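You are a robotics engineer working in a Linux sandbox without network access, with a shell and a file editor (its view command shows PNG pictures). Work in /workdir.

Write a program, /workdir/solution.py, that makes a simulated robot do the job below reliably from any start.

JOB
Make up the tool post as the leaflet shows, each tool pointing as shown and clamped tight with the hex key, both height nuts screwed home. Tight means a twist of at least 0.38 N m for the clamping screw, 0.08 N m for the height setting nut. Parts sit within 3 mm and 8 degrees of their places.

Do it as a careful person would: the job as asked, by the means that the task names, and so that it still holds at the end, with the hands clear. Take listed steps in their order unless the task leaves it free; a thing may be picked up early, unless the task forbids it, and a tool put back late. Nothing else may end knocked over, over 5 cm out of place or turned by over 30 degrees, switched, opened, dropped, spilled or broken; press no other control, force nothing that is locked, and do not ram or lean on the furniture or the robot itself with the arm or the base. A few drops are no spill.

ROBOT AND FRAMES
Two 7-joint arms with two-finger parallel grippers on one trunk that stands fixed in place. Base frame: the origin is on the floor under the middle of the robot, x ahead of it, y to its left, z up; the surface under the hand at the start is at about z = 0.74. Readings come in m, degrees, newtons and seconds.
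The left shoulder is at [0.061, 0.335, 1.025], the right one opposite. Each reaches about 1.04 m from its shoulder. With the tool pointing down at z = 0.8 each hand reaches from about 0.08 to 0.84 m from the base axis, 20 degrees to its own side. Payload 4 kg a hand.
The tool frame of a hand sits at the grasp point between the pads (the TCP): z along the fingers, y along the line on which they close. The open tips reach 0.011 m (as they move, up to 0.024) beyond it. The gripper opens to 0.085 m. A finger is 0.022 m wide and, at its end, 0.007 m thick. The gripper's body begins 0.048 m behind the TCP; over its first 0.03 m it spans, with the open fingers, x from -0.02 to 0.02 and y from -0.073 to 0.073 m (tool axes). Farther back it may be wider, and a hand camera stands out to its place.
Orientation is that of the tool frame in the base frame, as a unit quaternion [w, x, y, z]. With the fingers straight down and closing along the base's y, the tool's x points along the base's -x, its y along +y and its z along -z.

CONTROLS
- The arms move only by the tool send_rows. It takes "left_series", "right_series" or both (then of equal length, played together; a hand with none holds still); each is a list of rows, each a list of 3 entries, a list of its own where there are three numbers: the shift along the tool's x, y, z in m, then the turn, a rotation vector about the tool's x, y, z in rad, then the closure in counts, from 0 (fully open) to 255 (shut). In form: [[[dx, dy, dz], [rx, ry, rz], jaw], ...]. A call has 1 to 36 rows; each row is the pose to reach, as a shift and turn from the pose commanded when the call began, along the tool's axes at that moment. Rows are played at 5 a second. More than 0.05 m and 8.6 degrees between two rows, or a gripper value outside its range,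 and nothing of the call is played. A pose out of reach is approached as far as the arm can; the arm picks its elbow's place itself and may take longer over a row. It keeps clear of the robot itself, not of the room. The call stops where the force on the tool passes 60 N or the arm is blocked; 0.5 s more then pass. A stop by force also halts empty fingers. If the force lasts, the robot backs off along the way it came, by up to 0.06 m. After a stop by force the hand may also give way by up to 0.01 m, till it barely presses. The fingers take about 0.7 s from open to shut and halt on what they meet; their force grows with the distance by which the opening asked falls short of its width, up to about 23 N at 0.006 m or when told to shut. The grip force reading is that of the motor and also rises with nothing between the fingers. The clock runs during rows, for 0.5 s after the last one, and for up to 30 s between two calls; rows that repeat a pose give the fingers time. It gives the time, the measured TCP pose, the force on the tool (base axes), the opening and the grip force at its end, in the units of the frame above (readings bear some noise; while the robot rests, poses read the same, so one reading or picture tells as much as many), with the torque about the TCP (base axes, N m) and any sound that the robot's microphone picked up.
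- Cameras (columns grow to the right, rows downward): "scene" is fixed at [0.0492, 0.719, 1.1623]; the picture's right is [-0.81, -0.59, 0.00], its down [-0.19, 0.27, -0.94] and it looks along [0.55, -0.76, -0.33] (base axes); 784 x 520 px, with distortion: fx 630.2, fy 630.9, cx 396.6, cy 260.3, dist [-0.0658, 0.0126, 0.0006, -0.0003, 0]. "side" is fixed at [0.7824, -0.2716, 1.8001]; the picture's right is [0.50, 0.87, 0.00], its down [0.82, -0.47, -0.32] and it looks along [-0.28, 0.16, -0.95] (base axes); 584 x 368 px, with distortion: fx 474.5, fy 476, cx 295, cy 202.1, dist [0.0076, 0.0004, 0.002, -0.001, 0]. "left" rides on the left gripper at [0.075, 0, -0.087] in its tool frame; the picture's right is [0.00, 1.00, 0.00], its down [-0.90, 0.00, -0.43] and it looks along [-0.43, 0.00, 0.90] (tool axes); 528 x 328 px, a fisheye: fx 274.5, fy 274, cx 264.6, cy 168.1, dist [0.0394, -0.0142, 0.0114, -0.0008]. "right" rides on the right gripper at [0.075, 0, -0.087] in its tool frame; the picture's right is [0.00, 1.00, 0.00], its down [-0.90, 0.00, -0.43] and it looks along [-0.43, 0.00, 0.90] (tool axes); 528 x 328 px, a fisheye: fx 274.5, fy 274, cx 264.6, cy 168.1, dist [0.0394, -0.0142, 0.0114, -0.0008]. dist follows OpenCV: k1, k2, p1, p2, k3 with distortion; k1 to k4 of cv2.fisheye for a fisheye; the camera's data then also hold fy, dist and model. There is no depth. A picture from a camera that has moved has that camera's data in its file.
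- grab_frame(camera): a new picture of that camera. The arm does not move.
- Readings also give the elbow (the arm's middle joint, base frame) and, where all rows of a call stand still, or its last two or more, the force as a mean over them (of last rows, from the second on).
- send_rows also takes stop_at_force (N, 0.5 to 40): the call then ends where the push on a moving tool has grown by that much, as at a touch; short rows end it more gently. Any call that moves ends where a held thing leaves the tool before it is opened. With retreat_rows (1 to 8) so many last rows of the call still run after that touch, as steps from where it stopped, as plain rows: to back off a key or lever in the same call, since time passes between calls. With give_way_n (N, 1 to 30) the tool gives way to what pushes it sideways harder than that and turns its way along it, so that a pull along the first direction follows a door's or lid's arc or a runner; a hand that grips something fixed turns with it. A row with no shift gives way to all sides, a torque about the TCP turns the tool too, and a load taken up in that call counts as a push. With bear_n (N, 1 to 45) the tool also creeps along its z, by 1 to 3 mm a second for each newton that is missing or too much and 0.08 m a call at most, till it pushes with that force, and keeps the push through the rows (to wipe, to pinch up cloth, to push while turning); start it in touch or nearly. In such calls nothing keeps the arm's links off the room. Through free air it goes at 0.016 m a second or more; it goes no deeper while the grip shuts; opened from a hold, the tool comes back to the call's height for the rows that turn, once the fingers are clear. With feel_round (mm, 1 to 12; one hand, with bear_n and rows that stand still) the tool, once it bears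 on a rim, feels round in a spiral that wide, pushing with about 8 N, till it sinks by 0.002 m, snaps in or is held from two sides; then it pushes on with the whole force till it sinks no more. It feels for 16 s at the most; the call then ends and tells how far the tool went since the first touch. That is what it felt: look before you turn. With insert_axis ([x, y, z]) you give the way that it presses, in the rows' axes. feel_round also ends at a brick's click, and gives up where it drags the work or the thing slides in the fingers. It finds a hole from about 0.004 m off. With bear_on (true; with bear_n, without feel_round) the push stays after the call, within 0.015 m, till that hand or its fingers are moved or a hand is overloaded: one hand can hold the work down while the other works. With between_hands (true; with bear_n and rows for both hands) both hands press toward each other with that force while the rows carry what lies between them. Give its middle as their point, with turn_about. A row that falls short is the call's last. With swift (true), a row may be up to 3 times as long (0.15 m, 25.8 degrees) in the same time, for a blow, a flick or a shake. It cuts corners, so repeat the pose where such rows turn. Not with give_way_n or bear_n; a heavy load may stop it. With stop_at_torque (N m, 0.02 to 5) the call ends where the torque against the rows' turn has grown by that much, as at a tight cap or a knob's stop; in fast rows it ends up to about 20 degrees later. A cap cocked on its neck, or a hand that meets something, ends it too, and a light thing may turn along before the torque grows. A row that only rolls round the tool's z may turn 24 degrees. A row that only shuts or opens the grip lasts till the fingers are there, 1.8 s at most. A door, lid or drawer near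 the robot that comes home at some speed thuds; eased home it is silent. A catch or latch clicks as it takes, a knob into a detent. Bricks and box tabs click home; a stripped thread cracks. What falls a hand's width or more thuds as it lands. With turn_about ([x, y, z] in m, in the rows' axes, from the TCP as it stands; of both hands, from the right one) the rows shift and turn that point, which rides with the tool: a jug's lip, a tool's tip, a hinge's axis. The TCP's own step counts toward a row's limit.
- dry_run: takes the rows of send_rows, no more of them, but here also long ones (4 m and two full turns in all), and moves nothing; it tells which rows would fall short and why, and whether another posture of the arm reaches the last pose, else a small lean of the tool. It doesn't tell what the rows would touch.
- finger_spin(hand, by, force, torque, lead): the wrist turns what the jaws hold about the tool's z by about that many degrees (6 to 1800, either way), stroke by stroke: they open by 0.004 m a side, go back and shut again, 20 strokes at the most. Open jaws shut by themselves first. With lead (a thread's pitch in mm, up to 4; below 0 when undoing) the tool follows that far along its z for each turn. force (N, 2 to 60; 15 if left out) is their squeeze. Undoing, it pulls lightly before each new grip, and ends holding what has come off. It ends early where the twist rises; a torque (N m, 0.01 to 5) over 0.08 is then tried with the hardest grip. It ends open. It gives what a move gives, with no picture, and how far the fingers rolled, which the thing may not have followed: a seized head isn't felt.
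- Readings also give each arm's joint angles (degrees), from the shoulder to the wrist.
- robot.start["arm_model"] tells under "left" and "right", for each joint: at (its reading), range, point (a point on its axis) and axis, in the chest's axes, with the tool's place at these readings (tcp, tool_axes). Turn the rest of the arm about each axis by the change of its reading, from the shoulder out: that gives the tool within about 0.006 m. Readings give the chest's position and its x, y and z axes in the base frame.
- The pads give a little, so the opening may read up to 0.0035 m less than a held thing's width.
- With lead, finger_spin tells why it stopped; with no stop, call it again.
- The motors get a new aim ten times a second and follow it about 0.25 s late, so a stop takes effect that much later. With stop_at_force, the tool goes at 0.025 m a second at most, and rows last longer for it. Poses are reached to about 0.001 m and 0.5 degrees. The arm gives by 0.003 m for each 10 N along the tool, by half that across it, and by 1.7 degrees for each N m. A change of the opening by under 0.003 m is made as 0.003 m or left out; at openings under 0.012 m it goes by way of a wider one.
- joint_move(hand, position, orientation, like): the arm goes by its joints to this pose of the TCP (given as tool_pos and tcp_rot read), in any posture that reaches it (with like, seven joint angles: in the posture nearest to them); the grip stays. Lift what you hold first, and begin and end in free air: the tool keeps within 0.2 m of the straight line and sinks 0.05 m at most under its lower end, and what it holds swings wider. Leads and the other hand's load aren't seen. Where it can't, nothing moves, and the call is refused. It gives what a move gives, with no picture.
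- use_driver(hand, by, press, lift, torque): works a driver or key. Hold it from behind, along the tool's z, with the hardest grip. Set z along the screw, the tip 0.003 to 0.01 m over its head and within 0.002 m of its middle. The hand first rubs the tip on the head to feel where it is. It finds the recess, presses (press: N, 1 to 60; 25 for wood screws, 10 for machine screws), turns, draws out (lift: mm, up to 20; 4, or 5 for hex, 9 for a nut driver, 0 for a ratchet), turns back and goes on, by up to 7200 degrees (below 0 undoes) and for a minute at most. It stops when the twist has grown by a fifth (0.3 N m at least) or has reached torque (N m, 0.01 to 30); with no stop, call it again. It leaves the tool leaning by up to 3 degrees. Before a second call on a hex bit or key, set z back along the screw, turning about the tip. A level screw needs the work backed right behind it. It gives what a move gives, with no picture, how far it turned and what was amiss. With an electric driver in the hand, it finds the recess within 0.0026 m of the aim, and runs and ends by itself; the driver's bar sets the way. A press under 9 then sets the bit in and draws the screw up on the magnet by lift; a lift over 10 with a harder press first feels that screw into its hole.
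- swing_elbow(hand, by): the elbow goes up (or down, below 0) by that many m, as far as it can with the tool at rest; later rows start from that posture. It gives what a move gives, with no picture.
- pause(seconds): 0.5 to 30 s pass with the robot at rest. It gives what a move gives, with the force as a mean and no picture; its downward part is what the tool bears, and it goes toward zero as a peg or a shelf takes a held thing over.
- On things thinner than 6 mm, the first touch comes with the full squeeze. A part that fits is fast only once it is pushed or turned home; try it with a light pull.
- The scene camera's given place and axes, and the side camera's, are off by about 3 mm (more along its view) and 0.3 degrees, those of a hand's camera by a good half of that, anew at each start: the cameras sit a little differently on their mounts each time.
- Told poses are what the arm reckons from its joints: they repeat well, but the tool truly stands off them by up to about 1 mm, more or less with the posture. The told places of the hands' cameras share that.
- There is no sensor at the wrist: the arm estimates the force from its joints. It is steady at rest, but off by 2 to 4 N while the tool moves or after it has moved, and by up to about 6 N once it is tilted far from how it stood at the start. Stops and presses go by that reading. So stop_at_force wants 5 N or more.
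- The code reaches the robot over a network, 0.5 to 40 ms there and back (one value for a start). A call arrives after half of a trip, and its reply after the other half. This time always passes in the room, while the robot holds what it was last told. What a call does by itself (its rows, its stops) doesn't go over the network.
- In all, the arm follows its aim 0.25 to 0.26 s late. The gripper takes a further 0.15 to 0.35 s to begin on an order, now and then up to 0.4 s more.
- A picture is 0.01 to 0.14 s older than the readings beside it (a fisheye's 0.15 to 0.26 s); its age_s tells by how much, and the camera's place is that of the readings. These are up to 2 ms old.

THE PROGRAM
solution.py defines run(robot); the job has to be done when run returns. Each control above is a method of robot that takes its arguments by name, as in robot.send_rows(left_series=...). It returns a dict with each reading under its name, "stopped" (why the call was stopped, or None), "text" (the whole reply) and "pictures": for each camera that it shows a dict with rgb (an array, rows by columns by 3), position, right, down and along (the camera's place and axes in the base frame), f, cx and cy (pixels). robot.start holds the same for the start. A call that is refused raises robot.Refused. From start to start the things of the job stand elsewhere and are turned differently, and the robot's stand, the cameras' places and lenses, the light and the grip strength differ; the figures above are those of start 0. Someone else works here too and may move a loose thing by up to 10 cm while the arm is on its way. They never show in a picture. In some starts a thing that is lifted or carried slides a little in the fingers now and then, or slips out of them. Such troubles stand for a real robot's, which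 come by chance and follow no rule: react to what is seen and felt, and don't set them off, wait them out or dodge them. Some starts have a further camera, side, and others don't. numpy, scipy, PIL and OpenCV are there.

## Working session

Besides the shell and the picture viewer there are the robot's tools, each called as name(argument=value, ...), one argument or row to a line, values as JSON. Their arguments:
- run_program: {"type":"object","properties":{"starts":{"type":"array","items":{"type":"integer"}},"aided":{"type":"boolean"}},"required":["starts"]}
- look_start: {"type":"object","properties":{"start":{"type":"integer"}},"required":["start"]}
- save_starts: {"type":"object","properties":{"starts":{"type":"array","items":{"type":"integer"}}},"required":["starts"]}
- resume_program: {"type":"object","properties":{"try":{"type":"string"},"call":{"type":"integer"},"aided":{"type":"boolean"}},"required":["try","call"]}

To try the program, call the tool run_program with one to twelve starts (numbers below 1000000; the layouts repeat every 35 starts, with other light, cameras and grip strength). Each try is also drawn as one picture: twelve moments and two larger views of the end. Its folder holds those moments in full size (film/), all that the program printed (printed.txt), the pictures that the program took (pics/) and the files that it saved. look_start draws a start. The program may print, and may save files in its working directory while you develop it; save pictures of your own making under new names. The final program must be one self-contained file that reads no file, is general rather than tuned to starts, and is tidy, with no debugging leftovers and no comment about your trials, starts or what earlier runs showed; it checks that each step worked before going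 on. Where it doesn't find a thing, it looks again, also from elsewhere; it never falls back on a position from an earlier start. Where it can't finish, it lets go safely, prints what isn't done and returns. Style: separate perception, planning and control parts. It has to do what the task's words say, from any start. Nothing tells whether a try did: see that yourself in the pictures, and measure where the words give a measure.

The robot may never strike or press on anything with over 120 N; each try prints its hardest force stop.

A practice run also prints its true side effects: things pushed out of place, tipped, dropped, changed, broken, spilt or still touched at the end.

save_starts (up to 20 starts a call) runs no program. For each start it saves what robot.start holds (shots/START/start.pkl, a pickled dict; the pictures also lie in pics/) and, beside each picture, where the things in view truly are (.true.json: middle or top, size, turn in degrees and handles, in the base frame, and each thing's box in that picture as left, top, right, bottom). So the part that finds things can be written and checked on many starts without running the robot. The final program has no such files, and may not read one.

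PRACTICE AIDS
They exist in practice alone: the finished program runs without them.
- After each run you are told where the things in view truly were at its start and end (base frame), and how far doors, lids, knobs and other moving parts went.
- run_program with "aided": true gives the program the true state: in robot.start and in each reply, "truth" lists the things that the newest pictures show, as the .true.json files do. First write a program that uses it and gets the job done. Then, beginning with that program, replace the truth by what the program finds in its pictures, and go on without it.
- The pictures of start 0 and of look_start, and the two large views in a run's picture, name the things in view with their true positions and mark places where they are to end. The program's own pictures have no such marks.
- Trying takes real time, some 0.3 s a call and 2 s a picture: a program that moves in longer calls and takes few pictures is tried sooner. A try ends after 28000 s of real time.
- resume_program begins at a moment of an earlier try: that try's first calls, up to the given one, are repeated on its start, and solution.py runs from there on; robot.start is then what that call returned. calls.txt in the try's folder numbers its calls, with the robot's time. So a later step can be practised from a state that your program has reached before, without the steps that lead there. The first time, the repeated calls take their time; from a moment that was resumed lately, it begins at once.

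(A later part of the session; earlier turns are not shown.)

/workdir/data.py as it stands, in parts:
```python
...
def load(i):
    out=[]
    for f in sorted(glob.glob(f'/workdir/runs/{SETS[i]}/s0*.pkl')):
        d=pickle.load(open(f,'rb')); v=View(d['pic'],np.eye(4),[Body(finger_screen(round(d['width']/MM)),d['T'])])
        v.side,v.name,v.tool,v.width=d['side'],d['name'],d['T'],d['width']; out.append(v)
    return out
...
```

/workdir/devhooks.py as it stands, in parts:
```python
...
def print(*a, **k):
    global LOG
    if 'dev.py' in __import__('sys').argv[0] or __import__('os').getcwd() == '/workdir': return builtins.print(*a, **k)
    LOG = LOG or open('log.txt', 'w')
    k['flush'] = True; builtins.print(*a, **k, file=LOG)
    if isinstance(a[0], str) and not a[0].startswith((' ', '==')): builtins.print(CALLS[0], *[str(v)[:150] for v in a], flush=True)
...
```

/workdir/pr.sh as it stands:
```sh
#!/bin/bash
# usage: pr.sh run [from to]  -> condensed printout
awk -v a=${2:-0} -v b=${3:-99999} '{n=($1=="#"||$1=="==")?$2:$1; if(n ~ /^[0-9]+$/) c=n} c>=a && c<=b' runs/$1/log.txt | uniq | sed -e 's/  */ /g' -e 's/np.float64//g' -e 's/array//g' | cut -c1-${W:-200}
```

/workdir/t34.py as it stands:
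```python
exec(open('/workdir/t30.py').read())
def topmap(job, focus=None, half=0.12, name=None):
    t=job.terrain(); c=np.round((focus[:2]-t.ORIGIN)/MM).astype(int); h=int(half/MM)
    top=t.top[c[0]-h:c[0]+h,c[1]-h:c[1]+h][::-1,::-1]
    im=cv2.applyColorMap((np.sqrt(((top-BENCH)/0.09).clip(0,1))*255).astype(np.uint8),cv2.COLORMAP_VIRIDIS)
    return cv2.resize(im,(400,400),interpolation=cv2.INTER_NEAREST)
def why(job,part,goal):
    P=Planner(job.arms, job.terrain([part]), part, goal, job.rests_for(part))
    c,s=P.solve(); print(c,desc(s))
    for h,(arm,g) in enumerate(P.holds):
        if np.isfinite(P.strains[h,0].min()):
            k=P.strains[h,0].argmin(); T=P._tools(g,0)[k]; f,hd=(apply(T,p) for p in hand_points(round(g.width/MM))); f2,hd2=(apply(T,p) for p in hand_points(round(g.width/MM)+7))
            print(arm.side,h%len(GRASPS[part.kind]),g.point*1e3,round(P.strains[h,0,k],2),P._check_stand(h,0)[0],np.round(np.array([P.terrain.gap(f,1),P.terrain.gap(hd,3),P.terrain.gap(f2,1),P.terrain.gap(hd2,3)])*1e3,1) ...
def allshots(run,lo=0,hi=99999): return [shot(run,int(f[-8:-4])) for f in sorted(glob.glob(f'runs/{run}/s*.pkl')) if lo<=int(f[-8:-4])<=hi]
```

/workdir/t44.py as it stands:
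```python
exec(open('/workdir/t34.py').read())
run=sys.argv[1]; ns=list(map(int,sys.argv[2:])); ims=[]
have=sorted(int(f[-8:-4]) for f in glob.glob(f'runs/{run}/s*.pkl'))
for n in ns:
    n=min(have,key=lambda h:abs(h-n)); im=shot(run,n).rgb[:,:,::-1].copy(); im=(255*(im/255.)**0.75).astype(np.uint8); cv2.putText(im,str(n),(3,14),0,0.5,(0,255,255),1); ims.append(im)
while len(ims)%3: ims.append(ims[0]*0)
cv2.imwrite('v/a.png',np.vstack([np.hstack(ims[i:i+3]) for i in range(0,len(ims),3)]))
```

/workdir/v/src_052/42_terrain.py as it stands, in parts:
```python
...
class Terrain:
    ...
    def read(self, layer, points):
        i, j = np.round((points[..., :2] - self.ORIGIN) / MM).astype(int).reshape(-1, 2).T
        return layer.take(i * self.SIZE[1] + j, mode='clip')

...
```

View /workdir/runs/052_start67/film.png

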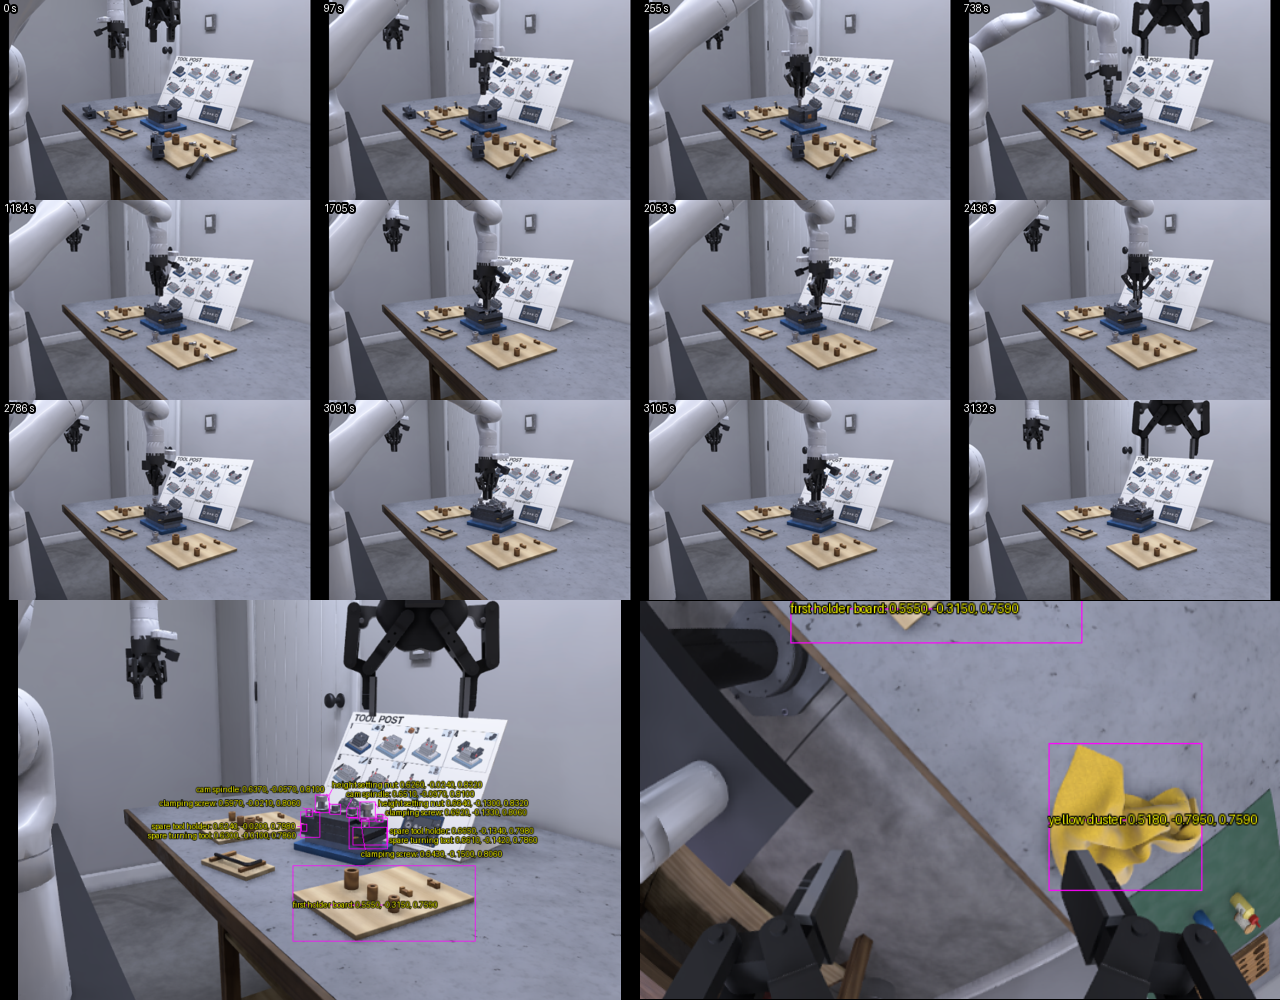

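```bash
cd /workdir && W=260 ./pr.sh 052_start67 1235 1380 | grep -v -E " lap | ease " | head -90; sed -n 1250,1275p runs/052_start67/calls.txt | cut -c1-260
```

```text
 1235 DRIFT near left screw [-0. 0.5 -0.2 0. ]; left holder [-0. 1. 0.2 -1. ]; left tool [-0. 1.7 0.5 1. ]; left nut [-0. 1.1 -0. 0. ]; far left screw [-0. 0.6 -0.2 0. ]
== 1235 fit the right nut 0 t 2785.8 wall 3575 cpu 348
 1235 plan nut 0.47 pick r g1 tilt0 | place r g1 tilt0
 1243 inspect nut [ 0.09 -0.26 -0.17] 0.79 TRUE [-0.01 1.11 -0.53] yaw 102.0 -3 tilt 0 0.1 
 1243 plan nut 0.47 pick r g1 tilt0 | place r g1 tilt0
 1246 hover [-0.21 0.1 0.02] 0.79 TRUE [ 0.11 0.95 -0.54] yaw 102.0 32 tilt 0 0.3 
 1248 took 22.1 21.8 27.0 0.26 
 1250 slid? 0.6 0.6 
 1250 gauge [-0.48 0.15 -0.11] [ 0.38 -0.2 -0. ] 0.6 TRUE [0.62 0.68 0.25] yaw 102.0 32 tilt 0 0.4 
 1250 plan nut 0.01 place r g1 tilt0
INJECTED drop of nut [0.605, -0.127, 0.852]
fit the right nut: a nut is not where it should be
== 1256 fit the right nut 1 t 2812.6 wall 3603 cpu 353
fit the right nut: the hand did not get to its place
== 1273 fit the right nut 2 t 2832.7 wall 3623 cpu 354
 1276 height -4.81 [ 1.5 -1.3 2.5] 
 1281 height -4.93 [ 1.9 -1.5 2.1] 
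 1286 block [0. 0. 0.] 0.09 
fit the right nut: the block was not where it had been
 1300 DRIFT block [ 39.9 -6.9 0.6 -70. ]; left tool [2. 2.1 0.5 1. ]; right tool [-0. 0.4 0.5 -1. ]; left nut [-0. 0.3 -0. 0. ]; right spindle [-1.1 0.1 -0. 7. ]; right nut [-0.6 1. 7. 0. ]
== 1300 fit the right nut 3 t 2862.8 wall 3655 cpu 358
 # 1303 2870.0 send_rows ['stopped in row 6 (right hand): force'] [ 2.1 -2.2 3. ]
 # 1304 2871.1 send_rows ['stopped in row 3 (right hand): force'] [ 1.7 -2.1 3.5]
 1304 height 6.95 [ 1.7 -2.1 3.5] 
 1308 block [-0.36 -0.05 0. ] 0.69 
 # 1311 2938.0 finger_spin ['fingers rolled: 830.0', 'strokes: 6'] [ 1.7 -0.7 0.6]
 # 1312 3008.9 finger_spin ['fingers rolled: 900.0', 'strokes: 6'] [ 2.2 -0.9 1.3]
 # 1313 3058.9 finger_spin ['fingers rolled: 425.0', 'strokes: 5', 'stopped: the twist at the wrist rose to the torque asked for'] [ 1.9 -0.9 0.1]
 # 1317 3064.8 send_rows ['stopped in row 7 (right hand): force'] [ 2.2 -1.8 3. ]
 1318 height -0.55 [ 0.2 -2.9 9.8] 
 1320 DRIFT right holder [-0.4 -0.4 0.2 -1. ]; right tool [-0.4 -0.6 0.5 -2. ]; far right screw [-0.7 -0.1 -0.2 0. ]; right nut [-0. -0.3 -0. 0. ]
== 1320 check the left spindle 0 t 3066.6 wall 3837 cpu 360
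 1324 block [ 0.08 -0.64 -0. ] 0.62 
 1324 examine [0.9 0.71 0.16] 0.6 TRUE [0.27 0.65 0.37] yaw -93.0 -71 tilt 0 0.7 
 1324 turn -22.52 0.86 
 1330 square 0 16.0 
 1333 square 16 16.0 
 1336 square -16 13.9 
 1340 DRIFT left spindle [-0.8 0.5 -0. 1. ]
== 1340 check the right spindle 0 t 3090.7 wall 3859 cpu 360
 1343 block [0.15 0.48 0. ] 0.65 
 1343 examine [-0.08 0.01 0.98] 0.68 TRUE [-0.41 0.35 -0.45] yaw -3.0 -69 tilt 0 0.1 
 1343 turn 7.73 0.81 
 1349 square 0 13.9 
 1353 DRIFT right spindle [-1.1 0.1 -0.1 -1. ]
== 1353 put the block back 0 t 3104.7 wall 3870 cpu 361
== 1354 leave the block in its place 0 t 3104.7 wall 3872 cpu 361
== 1355 take the left hand away 0 t 3104.7 wall 3873 cpu 361
== 1356 take the right hand away 0 t 3104.7 wall 3874 cpu 361
The tool post is made up.
== 1368 leave the block in its place 0 t 3127.1 wall 3888 cpu 363
== 1369 take the left hand away 0 t 3127.1 wall 3889 cpu 363
== 1370 take the right hand away 0 t 3127.1 wall 3891 cpu 363
VERDICT ['left tool [1.9 2.1 0.5] turn 1 tilt 0'] wall 3893
1250 2805.5 s grab_frame
1251 2807.7 s send_rows
1252 2809.0 s send_rows
1253 2810.1 s send_rows
1254 2811.2 s send_rows
1255 2812.6 s send_rows
1256 2812.6 s grab_frame
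1257 2815.4 s send_rows
1258 2816.5 s send_rows
1259 2816.5 s grab_frame
1260 2817.6 s send_rows
1261 2818.7 s send_rows
1262 2819.8 s send_rows
1263 2819.8 s grab_frame
1264 2821.2 s send_rows
1265 2822.3 s send_rows
1266 2822.3 s grab_frame
1267 2823.8 s send_rows
1268 2824.9 s send_rows
1269 2826.2 s send_rows
1270 2827.5 s send_rows
1271 2828.8 s send_rows
1272 2832.7 s joint_move
1273 2832.7 s grab_frame
1274 2835.9 s send_rows
1275 2837.0 s send_rows
```

```bash
cd /workdir && cat src/40_reach.py src/42_terrain.py && sed -n 1,90p src/46_plan.py
```

```text
# ======================================================================================================
# Planning
# ======================================================================================================

DOWN = np.diag([-1.0, 1.0, -1.0])
CAMERA = pose([0.075, 0, -0.087], frame([-0.43, 0, 0.903], [-0.903, 0, -0.43]))


class Reach:
    """What an arm can reach with its elbow up."""

    def __init__(self, model, chest):
        points, tool_z = np.array(model['point']), np.array(model['tool_axes'][2])
        self.shoulder = chest + points[1]
        self.upper, self.fore = np.linalg.norm(points[3] - points[1]), np.linalg.norm(points[5] - points[3])
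        self.hand = np.linalg.norm(np.array(model['tcp']) - points[5])
        self.roll_sign = np.sign(np.dot(model['axis'][6], tool_z))

    def posture(self, poses):
        """Distance from shoulder to wrist, bend of the wrist and roll of the last joint, for poses of the tool."""
        T = np.asarray(poses)
        z = T[..., :3, 2]
        span = T[..., :3, 3] - self.hand * z - self.shoulder
        length = np.linalg.norm(span, axis=-1, keepdims=True)
        along = span / length
        a = (self.upper ** 2 - self.fore ** 2 + length ** 2) / (2 * length)
        elbow = a * along + np.sqrt((self.upper ** 2 - a ** 2).clip(0)) * unit(Z - along * along[..., 2:])
        forearm = unit(span - elbow)
        hinge = np.cross(z, forearm)
        bend = np.degrees(np.arccos((forearm * z).sum(-1).clip(-1, 1)))
        roll = np.degrees(np.arctan2((hinge * T[..., :3, 0]).sum(-1), (hinge * T[..., :3, 1]).sum(-1)))
        return length[..., 0], bend, roll

    def slack(self, poses):
        """How much farther the arm could stretch."""
        return self.upper + self.fore - self.posture(poses)[0]

    def strain(self, poses, roll=None):
        """0 for an easy pose, growing towards the arm's limits, infinite beyond them."""
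        length, bend, own_roll = self.posture(poses)
        roll = own_roll if roll is None else roll
        slack = self.upper + self.fore - length
        nearness = np.array([(0.06 - slack) / 0.052, (0.45 - length) / 0.13, (bend - 95) / 17, (52 - bend) / 22,
                             (abs(roll) - 110) / 58]).clip(0)
        return np.where(nearness.max(0) > 1, np.inf, (nearness ** 2).sum(0))

    def line(self, start, goal, roll, step=0.045, turn=8.0):
        """Poses on a straight way, rolling the way round that the last joint (now at `roll`) allows."""
        leans = [swing(-Z, T[:3, 2]) for T in (start, goal)]
        yaws = [heading(-(spin(-lean) @ T[:3, 0])) for lean, T in zip(leans, (start, goal))]
        short = wrap(yaws[1] - yaws[0])
        best = None
        for by in (short, short - math.copysign(360, short)):
            sweep = abs(by) + math.degrees(np.linalg.norm(leans[1] - leans[0]))
            n = max(1, math.ceil(np.linalg.norm(goal[:3, 3] - start[:3, 3]) / step), math.ceil(sweep / turn))
            poses = [pose(start[:3, 3] + t * (goal - start)[:3, 3],
                          spin(leans[0] + t * (leans[1] - leans[0])) @ rot(Z, yaws[0] + t * by) @ DOWN)
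                     for t in np.arange(n + 1) / n]
            rolls = np.unwrap(np.r_[roll, self.posture(poses)[2]], period=360)[1:]
            if best is None or abs(rolls[-1]) < abs(best[1][-1]):
                best = poses[1:], rolls[1:]
            if abs(rolls[-1]) < 180:
                break
        return best


def camera_pose(target, azimuth, dip, distance):
    """Tool pose whose camera looks at the target, facing that azimuth and dipped so far below the level."""
    along = rot(Z, azimuth) @ rot(Y, dip)
    return pose(np.asarray(target) - distance * along[:, 0], frame(along[:, 0], along[:, 2])) @ inverse(CAMERA)




SLACK = 0.007    # by how much the fingers open beyond a part's width, at the least


@functools.cache
def hand_points(width):
    """Points on the fingers and on the rest of the hand, in the tool frame, at an opening in whole millimetres."""
    shape = hand_shape(width)
    fingers = np.vstack([np.vstack([s.skin(0.0025), s.edges(0.001)[0]]) for s in shape.solids[:4]])
    return fingers, shape.skin[shape.skin[:, 2] < (tip_reach(width) - 33) * MM]


class Terrain:
    """How high things stand over each spot of the bench, plain and widened by some margins."""

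    ORIGIN, SIZE, MARGINS = np.array([0.15, -0.75]), (1000, 1500), (0, 1, 3, 6, 12)

    def __init__(self, bodies, bench, front):
        self.bench, self.front = bench, front
        self.top = np.full(self.SIZE, bench, np.float32)
        for body in bodies:
            for solid in body.shape.solids:
                self._raise(solid, body.T)
        self.wide = {m: cv2.dilate(self.top, cv2.getStructuringElement(cv2.MORPH_ELLIPSE, (2 * m + 1,) * 2))
                     for m in self.MARGINS}

    def _raise(self, solid, T):
        cells = (apply(T, solid.corners)[:, :2] - self.ORIGIN) / MM
        (x0, y0), (x1, y1) = np.clip([cells.min(0), cells.max(0) + 2], 0, self.SIZE).astype(int)
        planes = solid.planes @ inverse(T)
        slope = np.where(abs(planes[:, 2]) < 1e-4, 1e-4, planes[:, 2])
        spots = np.stack(np.meshgrid(np.arange(x0, x1), np.arange(y0, y1), indexing='ij'), -1) * MM + self.ORIGIN
        heights = -(spots @ planes[:, :2].T + planes[:, 3]) / slope
        top, bottom = heights[..., slope > 0].min(-1), heights[..., slope < 0].max(-1)
        self.top[x0:x1, y0:y1] = np.maximum(self.top[x0:x1, y0:y1], np.where(top > bottom, top, 0))

    def read(self, layer, points):
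        i, j = np.round((points[..., :2] - self.ORIGIN) / MM).astype(int).reshape(-1, 2).T
        return layer.take(i * self.SIZE[1] + j, mode='clip')

    def gap(self, points, margin):
        """How far the lowest of the points is above the things within so many millimetres of it."""
        return (points[..., 2].ravel() - self.read(self.wide[margin], points)).min()

    def crowding(self, T, *widths):
        """0 if the hand stands free at these openings, more as things come near, infinite if it would run into them."""
        fingers, hand = (apply(T, np.vstack(p)) for p in zip(*[hand_points(round(w / MM)) for w in widths]))
        if self.gap(fingers, 1) < 0.0006 or self.gap(hand, 3) < 0.003:
            return np.inf
        return (2.0 * (self.gap(fingers, 3) < 0.0006) + 0.5 * (self.gap(fingers, 6) < 0.0006)
                + 2.0 * (self.gap(hand, 6) < 0.005) + 0.5 * (self.gap(hand, 12) < 0.01))

    def covered(self, points):
        """Which of the points lie well under something."""
        return points[:, 2] < self.read(self.top, points) - 0.015

    def screened(self, points, eyes):
        """For each eye, the share of the points that something hides from it."""
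        rays = points[:, None] + unit(eyes[:, None] - points)[:, :, None] * np.arange(0.006, 0.13, 0.006)[:, None]
        return (rays[..., 2] < self.read(self.top, rays).reshape(rays.shape[:3])).any(2).mean(1)

    def way_out(self, points, towards):
        """The level shift towards a spot that draws the points out from under something; none if they lie open."""
        covered = self.covered(points)
        way = unit((towards - points[covered].mean(0)) * [1, 1, 0]) if covered.any() else 0 * X
        return next((d * way for d in np.arange(0.005, 0.09, 0.005) if not self.covered(points + (d - 0.004) * way).any()), 0 * X)

    def free_spots(self, low, high, radius, count):
        """Level spots well apart, on the bench or on a board, with at least so much room about them."""
        (x0, y0), (x1, y1) = np.clip((np.array([low[:2], high[:2]]) - self.ORIGIN) / MM, 0, self.SIZE).astype(int)
        top, spots = self.top[x0:x1, y0:y1], []
        room = np.max([cv2.distanceTransform(np.pad(abs(top - self.bench - floor * MM) < MM, 1).astype(np.uint8),
                                             cv2.DIST_L2, 5)[1:-1, 1:-1] for floor in (0, BOARD_TOP)], 0) * MM
        while len(spots) < count and room.max() > radius:
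            i, j = np.unravel_index(room.argmax(), room.shape)
            spots.append(np.r_[self.ORIGIN + np.array([x0 + i, y0 + j]) * MM, top[i, j]])
            cv2.circle(room, (int(j), int(i)), 90, 0, -1)
        return spots


def load_of(arm, width=None):
    """Points on the hand, also at a new opening, and on what it holds, in the tool frame."""
    hands = [points for w in {arm.width, width or 0.0} for points in hand_points(round(w / MM))]
    return np.vstack([thin(np.vstack(hands), 0.008), apply(arm.grip, arm.held.shape.skin) if arm.held else np.zeros((0, 3))])


def plan_route(arm, goal, terrain, width=None):
    """Legs that take the hand and its load up, over and down to the goal; None if there is no such way."""
    load = load_of(arm, width)
    far = np.linalg.norm((goal - arm.T)[:2, 3]) > 0.06 or np.abs(goal - arm.T)[:3, :3].max() > 0.5
    home = pose([terrain.front + 0.05 if arm.held else 0.42, arm.sign * 0.24, 1.0], rot(Z, arm.sign * 150) @ DOWN)

    def above(T, lowest):
        T = shifted(T, max(0.0, lowest - apply(T, load)[:, 2].min()) * Z)
        for _ in range(8):
            if arm.reach.slack(T) < 0.009:
                T = shifted(T, 0.003 * unit((arm.reach.shoulder - T[:3, 3]) * [1, 1, 0]))
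        return T

    for detour, height in itertools.product((False, True), (0.08, 0.11, 0.14, 0.18) if far else (0, 0.04, 0.08, 0.11, 0.14)):
        stops = [above(arm.T, terrain.bench + height), *[home] * detour, above(goal, terrain.bench + height)]
        roll, clear = arm.roll, True
        for a, b in zip(stops, stops[1:]):
            poses, rolls = arm.reach.line(a, b, roll, 0.015, 8)
            roll = rolls[-1]
            bends = arm.reach.posture(poses)[1]
            clear = (clear and arm.reach.slack(poses).min() > 0.004 and bends.max() < 117 and bends.min() > min(24, bends[0] - 2)
                     and terrain.gap(np.array([apply(T, load) for T in [a, *poses]]), 12) > 0.012)
        if clear:
            return [*stops, goal]
    return None


def grip_sites(kind, T):
    """Where two fingers can pinch a part that lies at a pose: a point, the line of closing, and the width, in its frame."""
    if kind is KEYS:
        bars = [*[(z * Z, Z) for z in range(8, 78, 6)], *[(91.7 * Z + x * X, X) for x in (16, 26)]]
        return [(point, rot(along, roll) @ unit(np.cross(T[2, :3] + 1e-6, along)), 6.5)
                for point, along in bars for roll in ((0, -25, 25) if abs(T[2, :3] @ along) < 0.7 else range(0, 180, 30))]
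    sites = {}
    for twin, grasp in itertools.product(inverse(T) @ labellings(kind, T), GRASPS[kind]):
        point, closing = apply(twin, grasp.point) / MM, twin[:3, :3] @ grasp.T[:3, 1]
        sites[(*np.round(point / 5), *np.round(np.outer(closing, closing).ravel(), 1))] = point, closing, grasp.width / MM
    return list(sites.values())


def makeshift_grasps(kind, T):
    """All kinds of holds on a part that lies at a pose, also mere nips with a corner of the pads."""
    pads = [(0, 2), (0, 4), (0, 6.5), (0, 11), *[(s * aside, depth) for s in BOTH for aside, depth in ((6, 4), (8.5, 2))]]
    for point, closing, width in grip_sites(kind, T):
        slope = T[2, :3] @ closing
        if abs(slope) < 0.5:
            off_middle = np.linalg.norm(np.cross(point * MM - kind.shape.middle, T[2, :3]))
            yield from pinches(point, closing, unit(slope * closing - T[2, :3]), width,
                               [(pitch, *pad) for pitch in range(-60, 61, 15) for pad in pads], 3 * abs(slope) + 30 * off_middle)


def labellings(kind, T):
    """The poses that stand for the same lie of a part; those of a turned part start with its y axis level."""
    if kind.tints is not SILVER:
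        return T @ np.array(kind.twins)
    if kind.round or abs(T[2, 2]) < 0.8:
        T = T @ pose(rotation=rot(Z, heading(T[2, :3])))
    return T @ np.array([pose(rotation=rot(Z, a)) for a in range(0, 360, 30 if kind.round else 60)])


@functools.cache
def hands_apart(first, second):
    """Whether two hands can hold a part at once in these grasps, and each can come and go."""
    points = thin(np.vstack(hand_points(round(first.width / MM) + 14)), 0.006)
    shape = hand_shape(round(second.width / MM) + 14)
    return all(shape.depth(apply(pose(b * Z) @ inverse(second.T) @ first.T @ pose(-a * Z), points)).min() > 0.006
               for a, b in ((0, 0), (0.03, 0), (0, 0.03), (0.06, 0), (0, 0.06)))


def meeting(giver, first, taker, second, terrain):
    """The cost of a hand-over, and the pose above the bench at which the part goes most easily from one grasp to the other."""
    if not hands_apart(first, second):
        return np.inf, None
    across = giver.sign * (second.T - first.T)[:3, 2]
    middle = (first.T + second.T)[:3, 3] / 2
    angles = np.array(list(itertools.product(range(0, 360, 15), (0, -20, 20), (0, -25, 25))))
    rotations = Rotation.from_euler('yxz', angles, degrees=True).as_matrix() @ frame(Y, X) @ frame(across, [3, 5, 7]).T
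    poses = np.array([pose([terrain.front + 0.11, 0, terrain.bench + 0.22] - R @ middle, R) for R in rotations])
    costs = (angles[:, 1:] ** 2).sum(1) / 2000
    for arm, grasp in ((giver, first), (taker, second)):
        tools = poses @ grasp.T
        costs = costs + arm.reach.strain(tools) + arm.reach.strain(tools @ pose(-0.06 * Z))
        costs[(tools[:, 2, 2] > 0.05) | (arm.sign * tools[:, 1, 2] > -0.3)] = np.inf
    hands = np.vstack([apply(grasp.T, hand_points(round(grasp.width / MM) + 14)[1]) for grasp in (first, second)])
    return next(((costs[k], poses[k]) for k in np.argsort(costs)[:40] if terrain.gap(apply(poses[k], hands), 12) > 0.025),
                (np.inf, None))


class Goal:
    """Poses at any of which a part is wanted, and the grasps that may bring it there, with their leads.

    It comes by way of a place shifted by `via`, and with the given arm, if any.
    """

    def __init__(self, places, leads, via=0.025 * Z, arm=None):
        self.places, self.leads, self.via, self.arm = places, leads, via, arm


def fitting_leads(kind):
    return {grasp: grasp.lead for grasp in GRASPS[kind] if grasp.lead is not None}


def resting_leads(kind):
    return dict.fromkeys(GRASPS[kind], np.eye(4))


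Step = collections.namedtuple('Step', 'action arm grasp T')


class Planner:
    """The cheapest chain of picking, putting down and handing over that takes a part to its goal.

    The graph's nodes are holds (an arm and a grasp) and stands (the part's pose now, its places, and its rests). Its
    edges start with hopeful costs, and are checked for room only once a shortest path runs over them.
    """
```

```bash
cd /workdir && python3 t44.py 052_start67 1250 1259 1263 1266 1286 && ls runs/052_start67/pics | awk -F_ '$1>=1250 && $1<=1275' | head -20; python3 - <<'EOF'
import pickle,numpy as np
np.set_printoptions(precision=3,suppress=True)
for n in (1250,1259,1263,1266,1286):
    d=pickle.load(open('/workdir/runs/052_start67/s%04d.pkl'%n,'rb')); print(n,d['side'],d['T'][:3,3],d['T'][:3,2],d['T'][:3,0],d['width'])
EOF
```

```text
1250_right.json
1250_right.png
1254_right.json
1254_right.png
1255_scene.json
1255_scene.png
1259_right.json
1259_right.png
1262_right.json
1262_right.png
1266_right.json
1266_right.png
1270_right.json
1270_right.png
1274_right.json
1274_right.png
1250 right [ 0.5   -0.189  0.833] [ 0.003  0.005 -1.   ] [0.846 0.534 0.005] 0.0221
1259 right [ 0.65  -0.08   0.858] [ 0.175  0.002 -0.985] [0.985 0.002 0.175] 0.0792
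1263 right [ 0.559 -0.08   0.858] [ 0.177 -0.002 -0.984] [0.984 0.002 0.177] 0.0792
1266 right [ 0.559 -0.172  0.858] [ 0.185 -0.008 -0.983] [0.983 0.001 0.185] 0.0792
1286 right [ 0.604 -0.127  0.882] [ 0.  0. -1.] [0.498 0.867 0.   ] 0.0289
```

View /workdir/v/a.png

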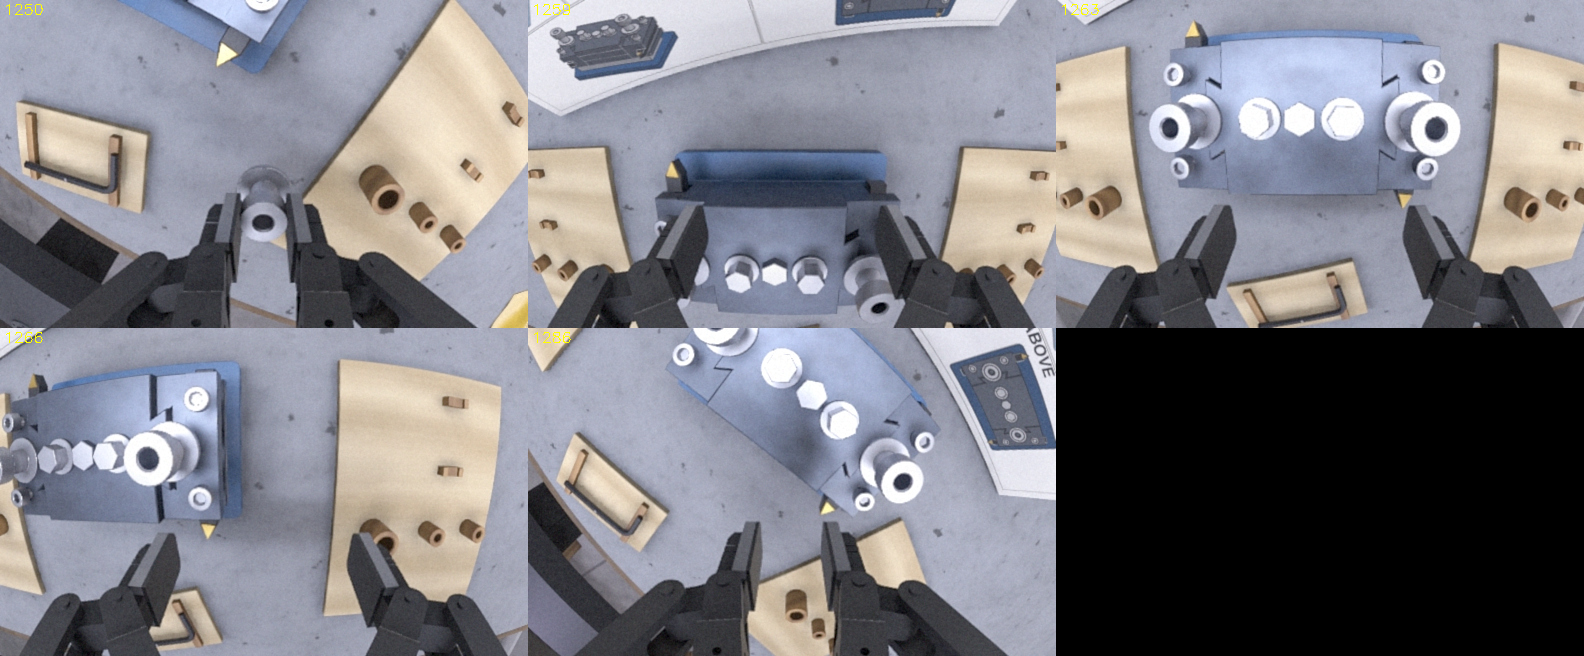

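```bash
cd /workdir && python3 - <<'EOF'
import glob,re
for f in sorted(glob.glob('runs/05[0-2]_*/log.txt')):
    L=open(f).read().split('\n'); out={}
    for l in L:
        if 'DRIFT' in l:
            n=l.split()[0]
            for k,v in re.findall(r'((?:left|right) tool) \[([^\]]*)\]',l): out.setdefault(k,[]).append((n,[float(x) for x in v.split()]))
    s=''
    for k,v in out.items(): s+=' | %s first %s last %s'%(k[0],v[0][1],v[-1][1])
    print(f[5:-8],s)
EOF
```

```text
050_start12  | l first [0.1, -1.2, 0.4, 0.0] last [1.2, -0.1, 0.4, -2.0] | r first [-1.3, 0.4, 0.6, 1.0] last [-1.6, 0.2, 0.6, 0.0]
050_start16 
050_start23  | l first [0.8, 0.7, 0.5, 2.0] last [0.0, 0.7, 0.5, 0.0] | r first [-1.1, 0.4, 0.5, 1.0] last [-1.0, 1.3, 0.5, 0.0]
050_start24  | l first [0.7, 0.8, 0.3, 2.0] last [0.9, -0.2, 0.4, -1.0] | r first [-0.1, 0.4, 0.7, 1.0] last [0.1, 0.4, 0.7, -1.0]
050_start25 
050_start26 
050_start27 
050_start28 
051_start25  | l first [1.1, 0.7, 0.6, 2.0] last [1.1, 0.7, 0.6, 2.0] | r first [1.1, 0.3, 0.6, 1.0] last [1.1, 0.3, 0.6, 1.0]
051_start26  | l first [-0.9, -1.3, 0.5, 0.0] last [-0.7, -0.3, 0.5, -1.0] | r first [-0.3, 1.3, 0.5, 0.0] last [-0.1, 0.2, 0.5, 1.0]
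051_start27 
051_start28  | l first [2.2, -0.3, 0.5, 2.0] last [1.2, -0.2, 0.5, 2.0] | r first [1.8, -0.7, 0.5, 1.0] last [-0.2, 0.3, 0.5, 1.0]
051_start29  | l first [-0.0, -0.3, 0.5, -1.0] last [-0.2, 0.8, 0.5, -1.0] | r first [0.0, 0.3, 0.6, 1.0] last [-0.7, 1.1, 0.6, -1.0]
051_start30  | l first [1.1, 0.8, 0.4, 2.0] last [1.4, 0.8, 0.4, 0.0] | r first [1.1, 0.4, 0.6, 1.0] last [0.9, 1.4, 0.6, -1.0]
051_start31  | l first [2.1, -0.3, 0.5, 1.0] last [1.6, -0.2, 0.5, 0.0] | r first [-1.2, 1.4, 0.6, 0.0] last [-0.8, 0.3, 0.5, 0.0]
051_start32  | l first [1.0, -0.3, 0.5, 0.0] last [0.2, -0.3, 0.5, 0.0] | r first [-0.1, 0.3, 0.5, 2.0] last [-0.1, -0.8, 0.5, -1.0]
051_start33  | l first [0.7, 0.7, 0.5, 1.0] last [0.6, 0.7, 0.5, -1.0] | r first [0.1, 0.3, 0.5, 1.0] last [-0.6, 0.3, 0.5, -1.0]
051_start34  | l first [-0.3, -1.3, 0.5, 0.0] last [0.3, -0.2, 0.5, 1.0] | r first [0.6, 0.3, 0.5, 2.0] last [-0.1, -0.7, 0.5, 1.0]
052_start1  | l first [-1.1, -0.3, 0.5, 2.0] last [-1.3, 0.7, 0.5, 1.0] | r first [0.7, 0.3, 0.5, 0.0] last [0.2, 0.2, 0.5, 0.0]
052_start16  | l first [0.2, 0.8, 0.5, 3.0] last [-0.3, 1.8, 0.5, 2.0] | r first [-0.4, 0.3, 0.5, 1.0] last [0.6, 0.3, 0.5, 1.0]
052_start27  | l first [0.3, 0.7, 0.5, 2.0] last [0.1, 0.7, 0.5, 0.0] | r first [1.6, 0.3, 0.5, 1.0] last [0.9, 1.3, 0.5, -1.0]
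052_start46  | l first [-0.2, -0.2, 0.3, -1.0] last [-0.1, -0.2, 0.3, 0.0] | r first [-0.1, 0.4, 0.7, 1.0] last [-0.7, 0.4, 0.7, 1.0]
052_start49  | l first [0.5, -0.3, 0.5, 0.0] last [-0.1, -0.2, 0.5, -1.0] | r first [0.5, 0.3, 0.5, 1.0] last [-0.1, 0.2, 0.5, 0.0]
052_start50  | l first [0.0, -0.3, 0.5, -1.0] last [-0.1, -1.1, 0.5, -2.0] | r first [-0.3, 1.3, 0.6, 1.0] last [-0.7, 0.0, 0.6, -1.0]
052_start60  | l first [0.9, -0.2, 0.3, 1.0] last [1.0, -0.2, 0.3, -1.0] | r first [1.3, 0.4, 0.7, 1.0] last [0.2, 1.4, 0.7, 0.0]
052_start63  | l first [2.0, -1.3, 0.5, -1.0] last [1.4, -0.3, 0.5, 1.0] | r first [-0.0, 0.3, 0.5, 0.0] last [-0.4, 0.3, 0.5, 1.0]
052_start67  | l first [1.1, 0.7, 0.4, 2.0] last [2.0, 2.1, 0.5, 1.0] | r first [-0.0, 0.3, 0.6, 1.0] last [-0.4, -0.6, 0.5, -2.0]
052_start69  | l first [-0.8, -1.3, 0.5, 0.0] last [-1.3, -0.3, 0.5, -1.0] | r first [-1.3, 0.3, 0.5, 1.0] last [-1.5, 0.2, 0.5, -1.0]
```

```bash
cd /workdir && for s in 1 60 27 49 50 69; do echo "=== $s"; grep -E "^(fit|tighten|put|draw|INJ)|key fits|found|makeshift|pushed|missed|askew|gone" runs/052_start$s/log.txt | cut -c1-190 | head -48; done
```

```text
=== 1
INJECTED drop of plunger [0.69, 0.12, 0.858]
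fit the left plunger: a plunger is not where it should be
   119 found [('plunger', array([661.93, 105.53, 747.3 ]), np.float64(0.73))] {} 
fit the right plunger: a plunger is not where it should be
   184 found [('plunger', array([630.58, 116.46, 747.27]), np.float64(0.66))] {} 
fit the right spindle: a spindle is not where it should be
   285 found [('spindle', array([ 703.54, -149.43,  761.69]), np.float64(0.7))] {} 
tighten the near left screw: the key did not get into the screw
tighten the near left screw: a key is not where it should be
   846 found [('key', array([582.19,  56.15, 742.65]), np.float64(0.88))] {} 
   853 makeshift None 
   861 pushed False [10.35 38.64  0.  ] [ 9.73 35.57  0.09] 
tighten the near left screw: a key is not where it should be
   884 found [('key', array([580.38,  60.89, 742.77]), np.float64(0.86))] {} 
   891 makeshift ('left', array([0., 0., 8.]), array([-0.,  0., -1.]), np.float64(2.810002793979875)) 
tighten the near left screw: a key is not where it should be
   928 found [('key', array([ 536.64, -118.67,  742.62]), np.float64(0.87))] {} 
tighten the far left screw: a key is not where it should be
   1043 found [('key', array([536.61,  41.15, 743.54]), np.float64(0.88))] {} 
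INJECTED drop of key [0.537, -0.004, 0.946]
tighten the far right screw: a key is not where it should be
   1159 found [('key', array([564.24, -41.98, 743.2 ]), np.float64(0.86))] {} 
   1166 makeshift ('left', array([16. ,  0. , 91.7]), array([ 0., -0., -1.]), np.float64(2.6010827798053837)) 
tighten the far right screw: a key is not where it should be
   1205 found [('key', array([ 536.32, -118.09,  743.62]), np.float64(0.86))] {} 
tighten the near right screw: the key did not get the screw tight
=== 60
   390 makeshift ('right', array([-3., -0.,  5.]), array([-0.13, -0.48, -0.87]), np.float64(1.6748473776545996)) 
fit the right tool: a tool is not where it should be
   424 found [('tool', array([ 565.7 , -526.15,  746.94]), np.float64(0.8))] {} 
INJECTED drop of tool [0.654, -0.191, 0.825]
fit the right tool: a tool is not where it should be
   469 found [] {'tool': 1} 
   484 found on block [('tool', array([ 654.17, -191.63,  813.84]), np.float64(0.78))] 
   618 askew False 
fit the far right screw: a screw is not where it should be
   653 found [('screw', array([ 654.87, -524.99,  745.04]), np.float64(0.46))] {} 
INJECTED drop of key [0.705, -0.081, 0.873]
tighten the far left screw: a key is not where it should be
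   869 found [('key', array([751.09, -60.52, 743.25]), np.float64(0.85))] {} 
   877 makeshift None 
   882 pushed True [ -0. -52.   0.] [  5.66 -43.32  -8.8 ] 
tighten the far left screw: a key is not where it should be
   903 found [('key', array([741.59, -66.57, 743.56]), np.float64(0.84))] {} 
   911 makeshift None 
   916 pushed True [ -0. -52.   0.] [  2.13 -46.63  -3.4 ] 
tighten the far left screw: a key is not where it should be
   938 found [('key', array([ 742.74, -115.25,  743.62]), np.float64(0.81))] {} 
   946 makeshift None 
   952 pushed False [ -0. -52.   0.] [  0.27 -49.62   0.83] 
tighten the far left screw: a key is not where it should be
   972 found [('key', array([ 741.12, -152.75,  743.02]), np.float64(0.82))] {} 
   980 makeshift None 
   986 pushed False [ -0. -52.   0.] [  0.07 -48.86   0.23] 
tighten the far left screw: a key is not where it should be
   1007 found [('key', array([ 737.69, -191.54,  743.01]), np.float64(0.86))] {} 
=== 27
INJECTED drop of plunger [0.656, 0.151, 0.859]
fit the left plunger: a plunger is not where it should be
   158 found [('plunger', array([661.86, 193.77, 747.26]), np.float64(0.7))] {} 
   406 makeshift ('right', array([-3.,  1.,  6.]), array([ 0.38, -0.36, -0.85]), np.float64(1.4038823134023648)) 
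fit the right tool: a tool is not where it should be
   442 found [('tool', array([ 742.12, -339.35,  746.98]), np.float64(0.76))] {} 
   695 makeshift None 
fit the near right screw: a screw is not where it should be
   715 found [('screw', array([530.18,  41.28, 760.96]), np.float64(0.54))] {} 
   722 makeshift None 
fit the near right screw: a screw is not where it should be
   742 found [] {'screw': 1} 
   757 found on block [] 
   807 found [] {'screw': 1} 
   859 found [('screw', array([ 608.02, -267.27,  745.04]), np.float64(0.42))] {} 
INJECTED drop of key [0.538, 0.035, 0.881]
tighten the near left screw: a key is not where it should be
   977 found [('key', array([543.49,  48.34, 758.79]), np.float64(0.78))] {} 
   984 makeshift ('right', array([ 0.,  0., 38.]), array([-0.,  0., -1.]), np.float64(0.5055753061474635)) 
tighten the near left screw: a key is not where it should be
   1021 found [('key', array([ 745.46, -337.49,  743.51]), np.float64(0.8))] {} 
tighten the near left screw: a key is not where it should be
   1056 found [('key', array([ 748.09, -335.06,  742.93]), np.float64(0.84))] {} 
tighten the near left screw: the key did not get the screw tight
   1240 found [] {} 
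=== 49
   433 askew False 
fit the near left screw: a screw is not where it should be
   470 found [('screw', array([ 497.54, -140.65,  744.03]), np.float64(0.47))] {} 
fit the near left screw: a screw is not where it should be
   499 found [('screw', array([564.88, 318.26, 745.64]), np.float64(0.55))] {} 
   549 found [('screw', array([565.03, 317.95, 746.43]), np.float64(0.56))] {} 
   558 makeshift ('left', array([-0.,  0., 14.]), array([-0.07,  0.  , -1.  ]), np.float64(1.6118911687219009)) 
fit the near left screw: a screw is not where it should be
   593 found [('screw', array([503.15, 103.86, 745.99]), np.float64(0.45))] {} 
   643 found [('screw', array([502.4 , 106.4 , 744.31]), np.float64(0.43))] {} 
INJECTED drop of screw [0.713, -0.423, 0.771]
fit the far right screw: a screw is not where it should be
   777 found [('screw', array([ 719.78, -416.48,  745.7 ]), np.float64(0.45))] {} 
INJECTED drop of key [0.581, -0.001, 0.951]
tighten the far right screw: a key is not where it should be
   1054 found [('key', array([590.77,  63.6 , 743.4 ]), np.float64(0.86))] {} 
   1063 makeshift ('right', array([ 0.,  0., 56.]), array([ 0., -0., -1.]), np.float64(1.4300029986361193)) 
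tighten the far right screw: a key is not where it should be
   1100 found [('key', array([ 713.05, -424.4 ,  742.98]), np.float64(0.85))] {} 
tighten the far right screw: the key did not get into the screw
=== 50
fit the left holder: a holder is not where it should be
   241 found [('holder', array([454.7 , 469.33, 767.9 ]), np.float64(0.69))] {} 
INJECTED drop of holder [0.604, -0.03, 0.846]
fit the right holder: a holder is not where it should be
   312 found [] {'holder': 1} 
fit the near left screw: the screw did not go in
fit the near left screw: the screw did not go in
fit the near left screw: a screw is not where it should be
   575 found [] {'screw': 1} 
   592 found on block [] 
   642 gone screw [ 424.   -373.    745.47] 
   642 found [('screw', array([501.66, -78.26, 744.25]), np.float64(0.48))] {} 
   649 askew False 
fit the near left screw: a screw is not where it should be
   688 found [] {'screw': 1} 
   740 gone screw [ 424.   -373.    745.47] 
   740 found [('screw', array([398.04, -95.2 , 746.19]), np.float64(0.5))] {} 
INJECTED drop of key [0.601, 0.076, 0.873]
tighten the far left screw: a key is not where it should be
   1082 key fits [(1.03, 0.73, 59, [551.0, 90.0, 791.0]), (0.73, 0.44, -15, [548.0, 87.0, 781.0]), (0.68, 0.39, 1, [549.0, 87.0, 787.0]), (0.54, 0.32, 0, [552.0, 95.0, 794.0]), (0.38, 0.33, 
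   1082 found [('key', array([550.79,  89.94, 791.24]), np.float64(0.81))] {} 
   1082 makeshift ('right', array([ 0.,  0., 38.]), array([ 0.29, -0.17, -0.94]), np.float64(1.5385016635564281)) 
tighten the far left screw: a key is not where it should be
   1119 found [('key', array([ 510.42, -372.88,  742.86]), np.float64(0.8))] {} 
=== 69
   84 makeshift None 
   89 pushed True [ -0. -36.   0.] [  1.81 -37.75  -3.36] 
draw the block within reach: a plunger is not where it should be
   111 found [('plunger', array([ 793.93, -143.62,  747.24]), np.float64(0.69))] {} 
   142 makeshift None 
   147 pushed True [ 6.21 23.18  0.  ] [ 9.53 19.04 -3.42] 
draw the block within reach: a plunger is not where it should be
   167 found [('plunger', array([ 801.67, -122.44,  746.93]), np.float64(0.67))] {} 
   174 makeshift ('right', array([-0.  , -3.05,  7.95]), array([ 0.24,  0.11, -0.97]), np.float64(1.53844522615487)) 
draw the block within reach: a plunger is not where it should be
   209 found [('plunger', array([ 612.02, -492.79,  746.88]), np.float64(0.77))] {} 
   336 makeshift ('right', array([ 0.,  0., 30.]), array([ 0.24,  0.1 , -0.97]), np.float64(0.28205809220959466)) 
fit the right spindle: a spindle is not where it should be
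   372 found [('spindle', array([ 614.13, -492.35,  749.41]), np.float64(0.5))] {} 
   409 makeshift ('left', array([-4., -0., 49.]), array([ 0.26, -0.  , -0.97]), np.float64(0.9802422768749735)) 
fit the left holder: a holder is not where it should be
   444 found [('holder', array([490.7,  43. , 767.6]), np.float64(0.67))] {} 
INJECTED drop of tool [0.519, 0.069, 0.879]
fit the left tool: a tool is not where it should be
   544 found [('tool', array([591.34, 123.79, 756.61]), np.float64(0.8))] {} 
INJECTED drop of key [0.677, -0.038, 0.873]
tighten the far left screw: a key is not where it should be
   992 key fits [(1.06, 0.81, 90, [659.0, -45.0, 826.0]), (1.07, 0.82, 93, [659.0, -45.0, 826.0]), (0.87, 0.63, 73, [663.0, -57.0, 824.0]), (0.56, 0.4, 18, [667.0, -63.0, 817.0]), (0.86, 0.6
   992 found [('key', array([658.89, -44.5 , 826.1 ]), np.float64(0.82))] {} 
   992 makeshift ('left', array([16. ,  0. , 91.7]), array([ 0.24,  0.09, -0.97]), np.float64(1.8469557736920503)) 
tighten the far left screw: a key is not where it should be
   1028 found [('key', array([613.26, 333.64, 743.22]), np.float64(0.84))] {} 
```

```bash
cd /workdir && W=200 ./pr.sh 052_start49 420 680 | grep -v "^ *#" | head -90
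```

```text
 423 block [ 0.34 0.42 -0. ] 0.63 
 423 examine [ 0.16 -0.62 -0.01] 0.74 TRUE [ 0.15 -0.37 0.72] yaw -90.0 179 tilt 0 0.2 
 423 insert shows 1.0 
 424 DRIFT right tool [0.5 0.3 0.5 1. ]
== 424 fit the near left screw 0 t 670.4 wall 954 cpu 103
 424 plan screw 1.91 pick l g9 tilt15 | place l g9 tilt66
 433 inspect screw [ 0.48 -0.15 1.76] 0.52 TRUE [ 0.21 -2.69 -3.93] yaw 3.0 120 tilt 81 70.9 
 433 plan screw 1.57 pick l g7 tilt18 | place l g7 tilt51
 433 askew False 
 437 hover [ 1.02 0.15 -0.36] 0.44 TRUE [-0.49 -3.12 -3.39] yaw 3.0 121 tilt 81 69.8 
 439 took 12.9 13.0 44.8 0.43 
 441 slid? 0.44 0.52 
 441 gauge [0.73 0.6 0.24] [-0.03 -0.27 0.19] 0.44 TRUE [ 0.25 -1.48 -2.94] yaw -4.0 121 tilt 81 69.5 
fit the near left screw: a screw is not where it should be
== 449 fit the near left screw 1 t 714.1 wall 1009 cpu 110
 470 found [('screw', ([ 497.54, -140.65, 744.03]), (0.47))] {} 
 470 plan screw 10.1 pick l g21 tilt0 | put l g21 tilt0 @[0.71 0.37 0.74] | pick l g4 tilt45 | place l g4 tilt36
 479 inspect screw [ 0.93 -8.49 9.64] 0.18 TRUE [-67.37 -3.08 -10.86] yaw -106.0 -167 tilt 81 82.0 
fit the near left screw: a screw is not where it should be
== 480 fit the near left screw 2 t 756.8 wall 1057 cpu 118
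 499 found [('screw', ([564.88, 318.26, 745.64]), (0.55))] {} 
 549 found [('screw', ([565.03, 317.95, 746.43]), (0.56))] {} 
 549 plan screw inf 
 558 inspect screw [-0.09 -0.6 -0.97] 0.54 TRUE [-0.61 -2.75 -1.83] yaw -106.0 -162 tilt 81 82.0 
 558 plan screw inf 
 558 makeshift ('left', ([-0., 0., 14.]), ([-0.07, 0. , -1. ]), (1.6118911687219009)) 
 562 hover [-0.99 -1.49 0.58] 0.66 TRUE [ 0.15 -2.9 -1.83] yaw -106.0 169 tilt 81 82.0 
 564 took 28.0 28.3 44.4 -1.43 
 566 slid? 0.63 0.66 
 566 gauge [-0.49 0.13 -0.18] [-0.19 -0.05 0.88] 0.63 TRUE [ 0.26 -2.33 -1.76] yaw -103.0 170 tilt 82 82.1 
fit the near left screw: a screw is not where it should be
== 574 fit the near left screw 3 t 876.9 wall 1198 cpu 136
 593 found [('screw', ([503.15, 103.86, 745.99]), (0.45))] {} 
 643 found [('screw', ([502.4 , 106.4 , 744.31]), (0.43))] {} 
 643 plan screw inf 
 652 inspect screw [ 0.38 -3.25 1.17] 0.53 TRUE [-0.38 -1.54 -1.85] yaw -103.0 159 tilt 81 82.0 
 652 plan screw 0.95 pick r g4 tilt45 | place r g4 tilt37
 658 hover [-1.31 -0.52 -0.05] 0.47 TRUE [ 0.69 -1.79 -1.81] yaw -103.0 -12 tilt 81 82.0 
 660 took 12.9 13.0 44.8 0.99 
 662 slid? 0.61 0.6 
 662 gauge [ 0.07 -0.27 0.01] [-0.05 -0.06 -0.04] 0.61 TRUE [ 0.28 -1.83 -1.14] yaw -103.0 -12 tilt 81 82.1 
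 662 plan screw 0.01 place r g4 tilt37
 666 block [-0.05 -0.67 0. ] 0.67 
 666 gauge [-0.54 -0.53 -0.31] [0.1 0.25 0.08] 0.79 TRUE [ 0.25 -0.82 0.21] yaw 46.0 149 tilt 1 0.1 
 668 insert [-25.95 68.56 59.76] 1.26 
 675 block [0.23 0.04 0. ] 0.75 
```

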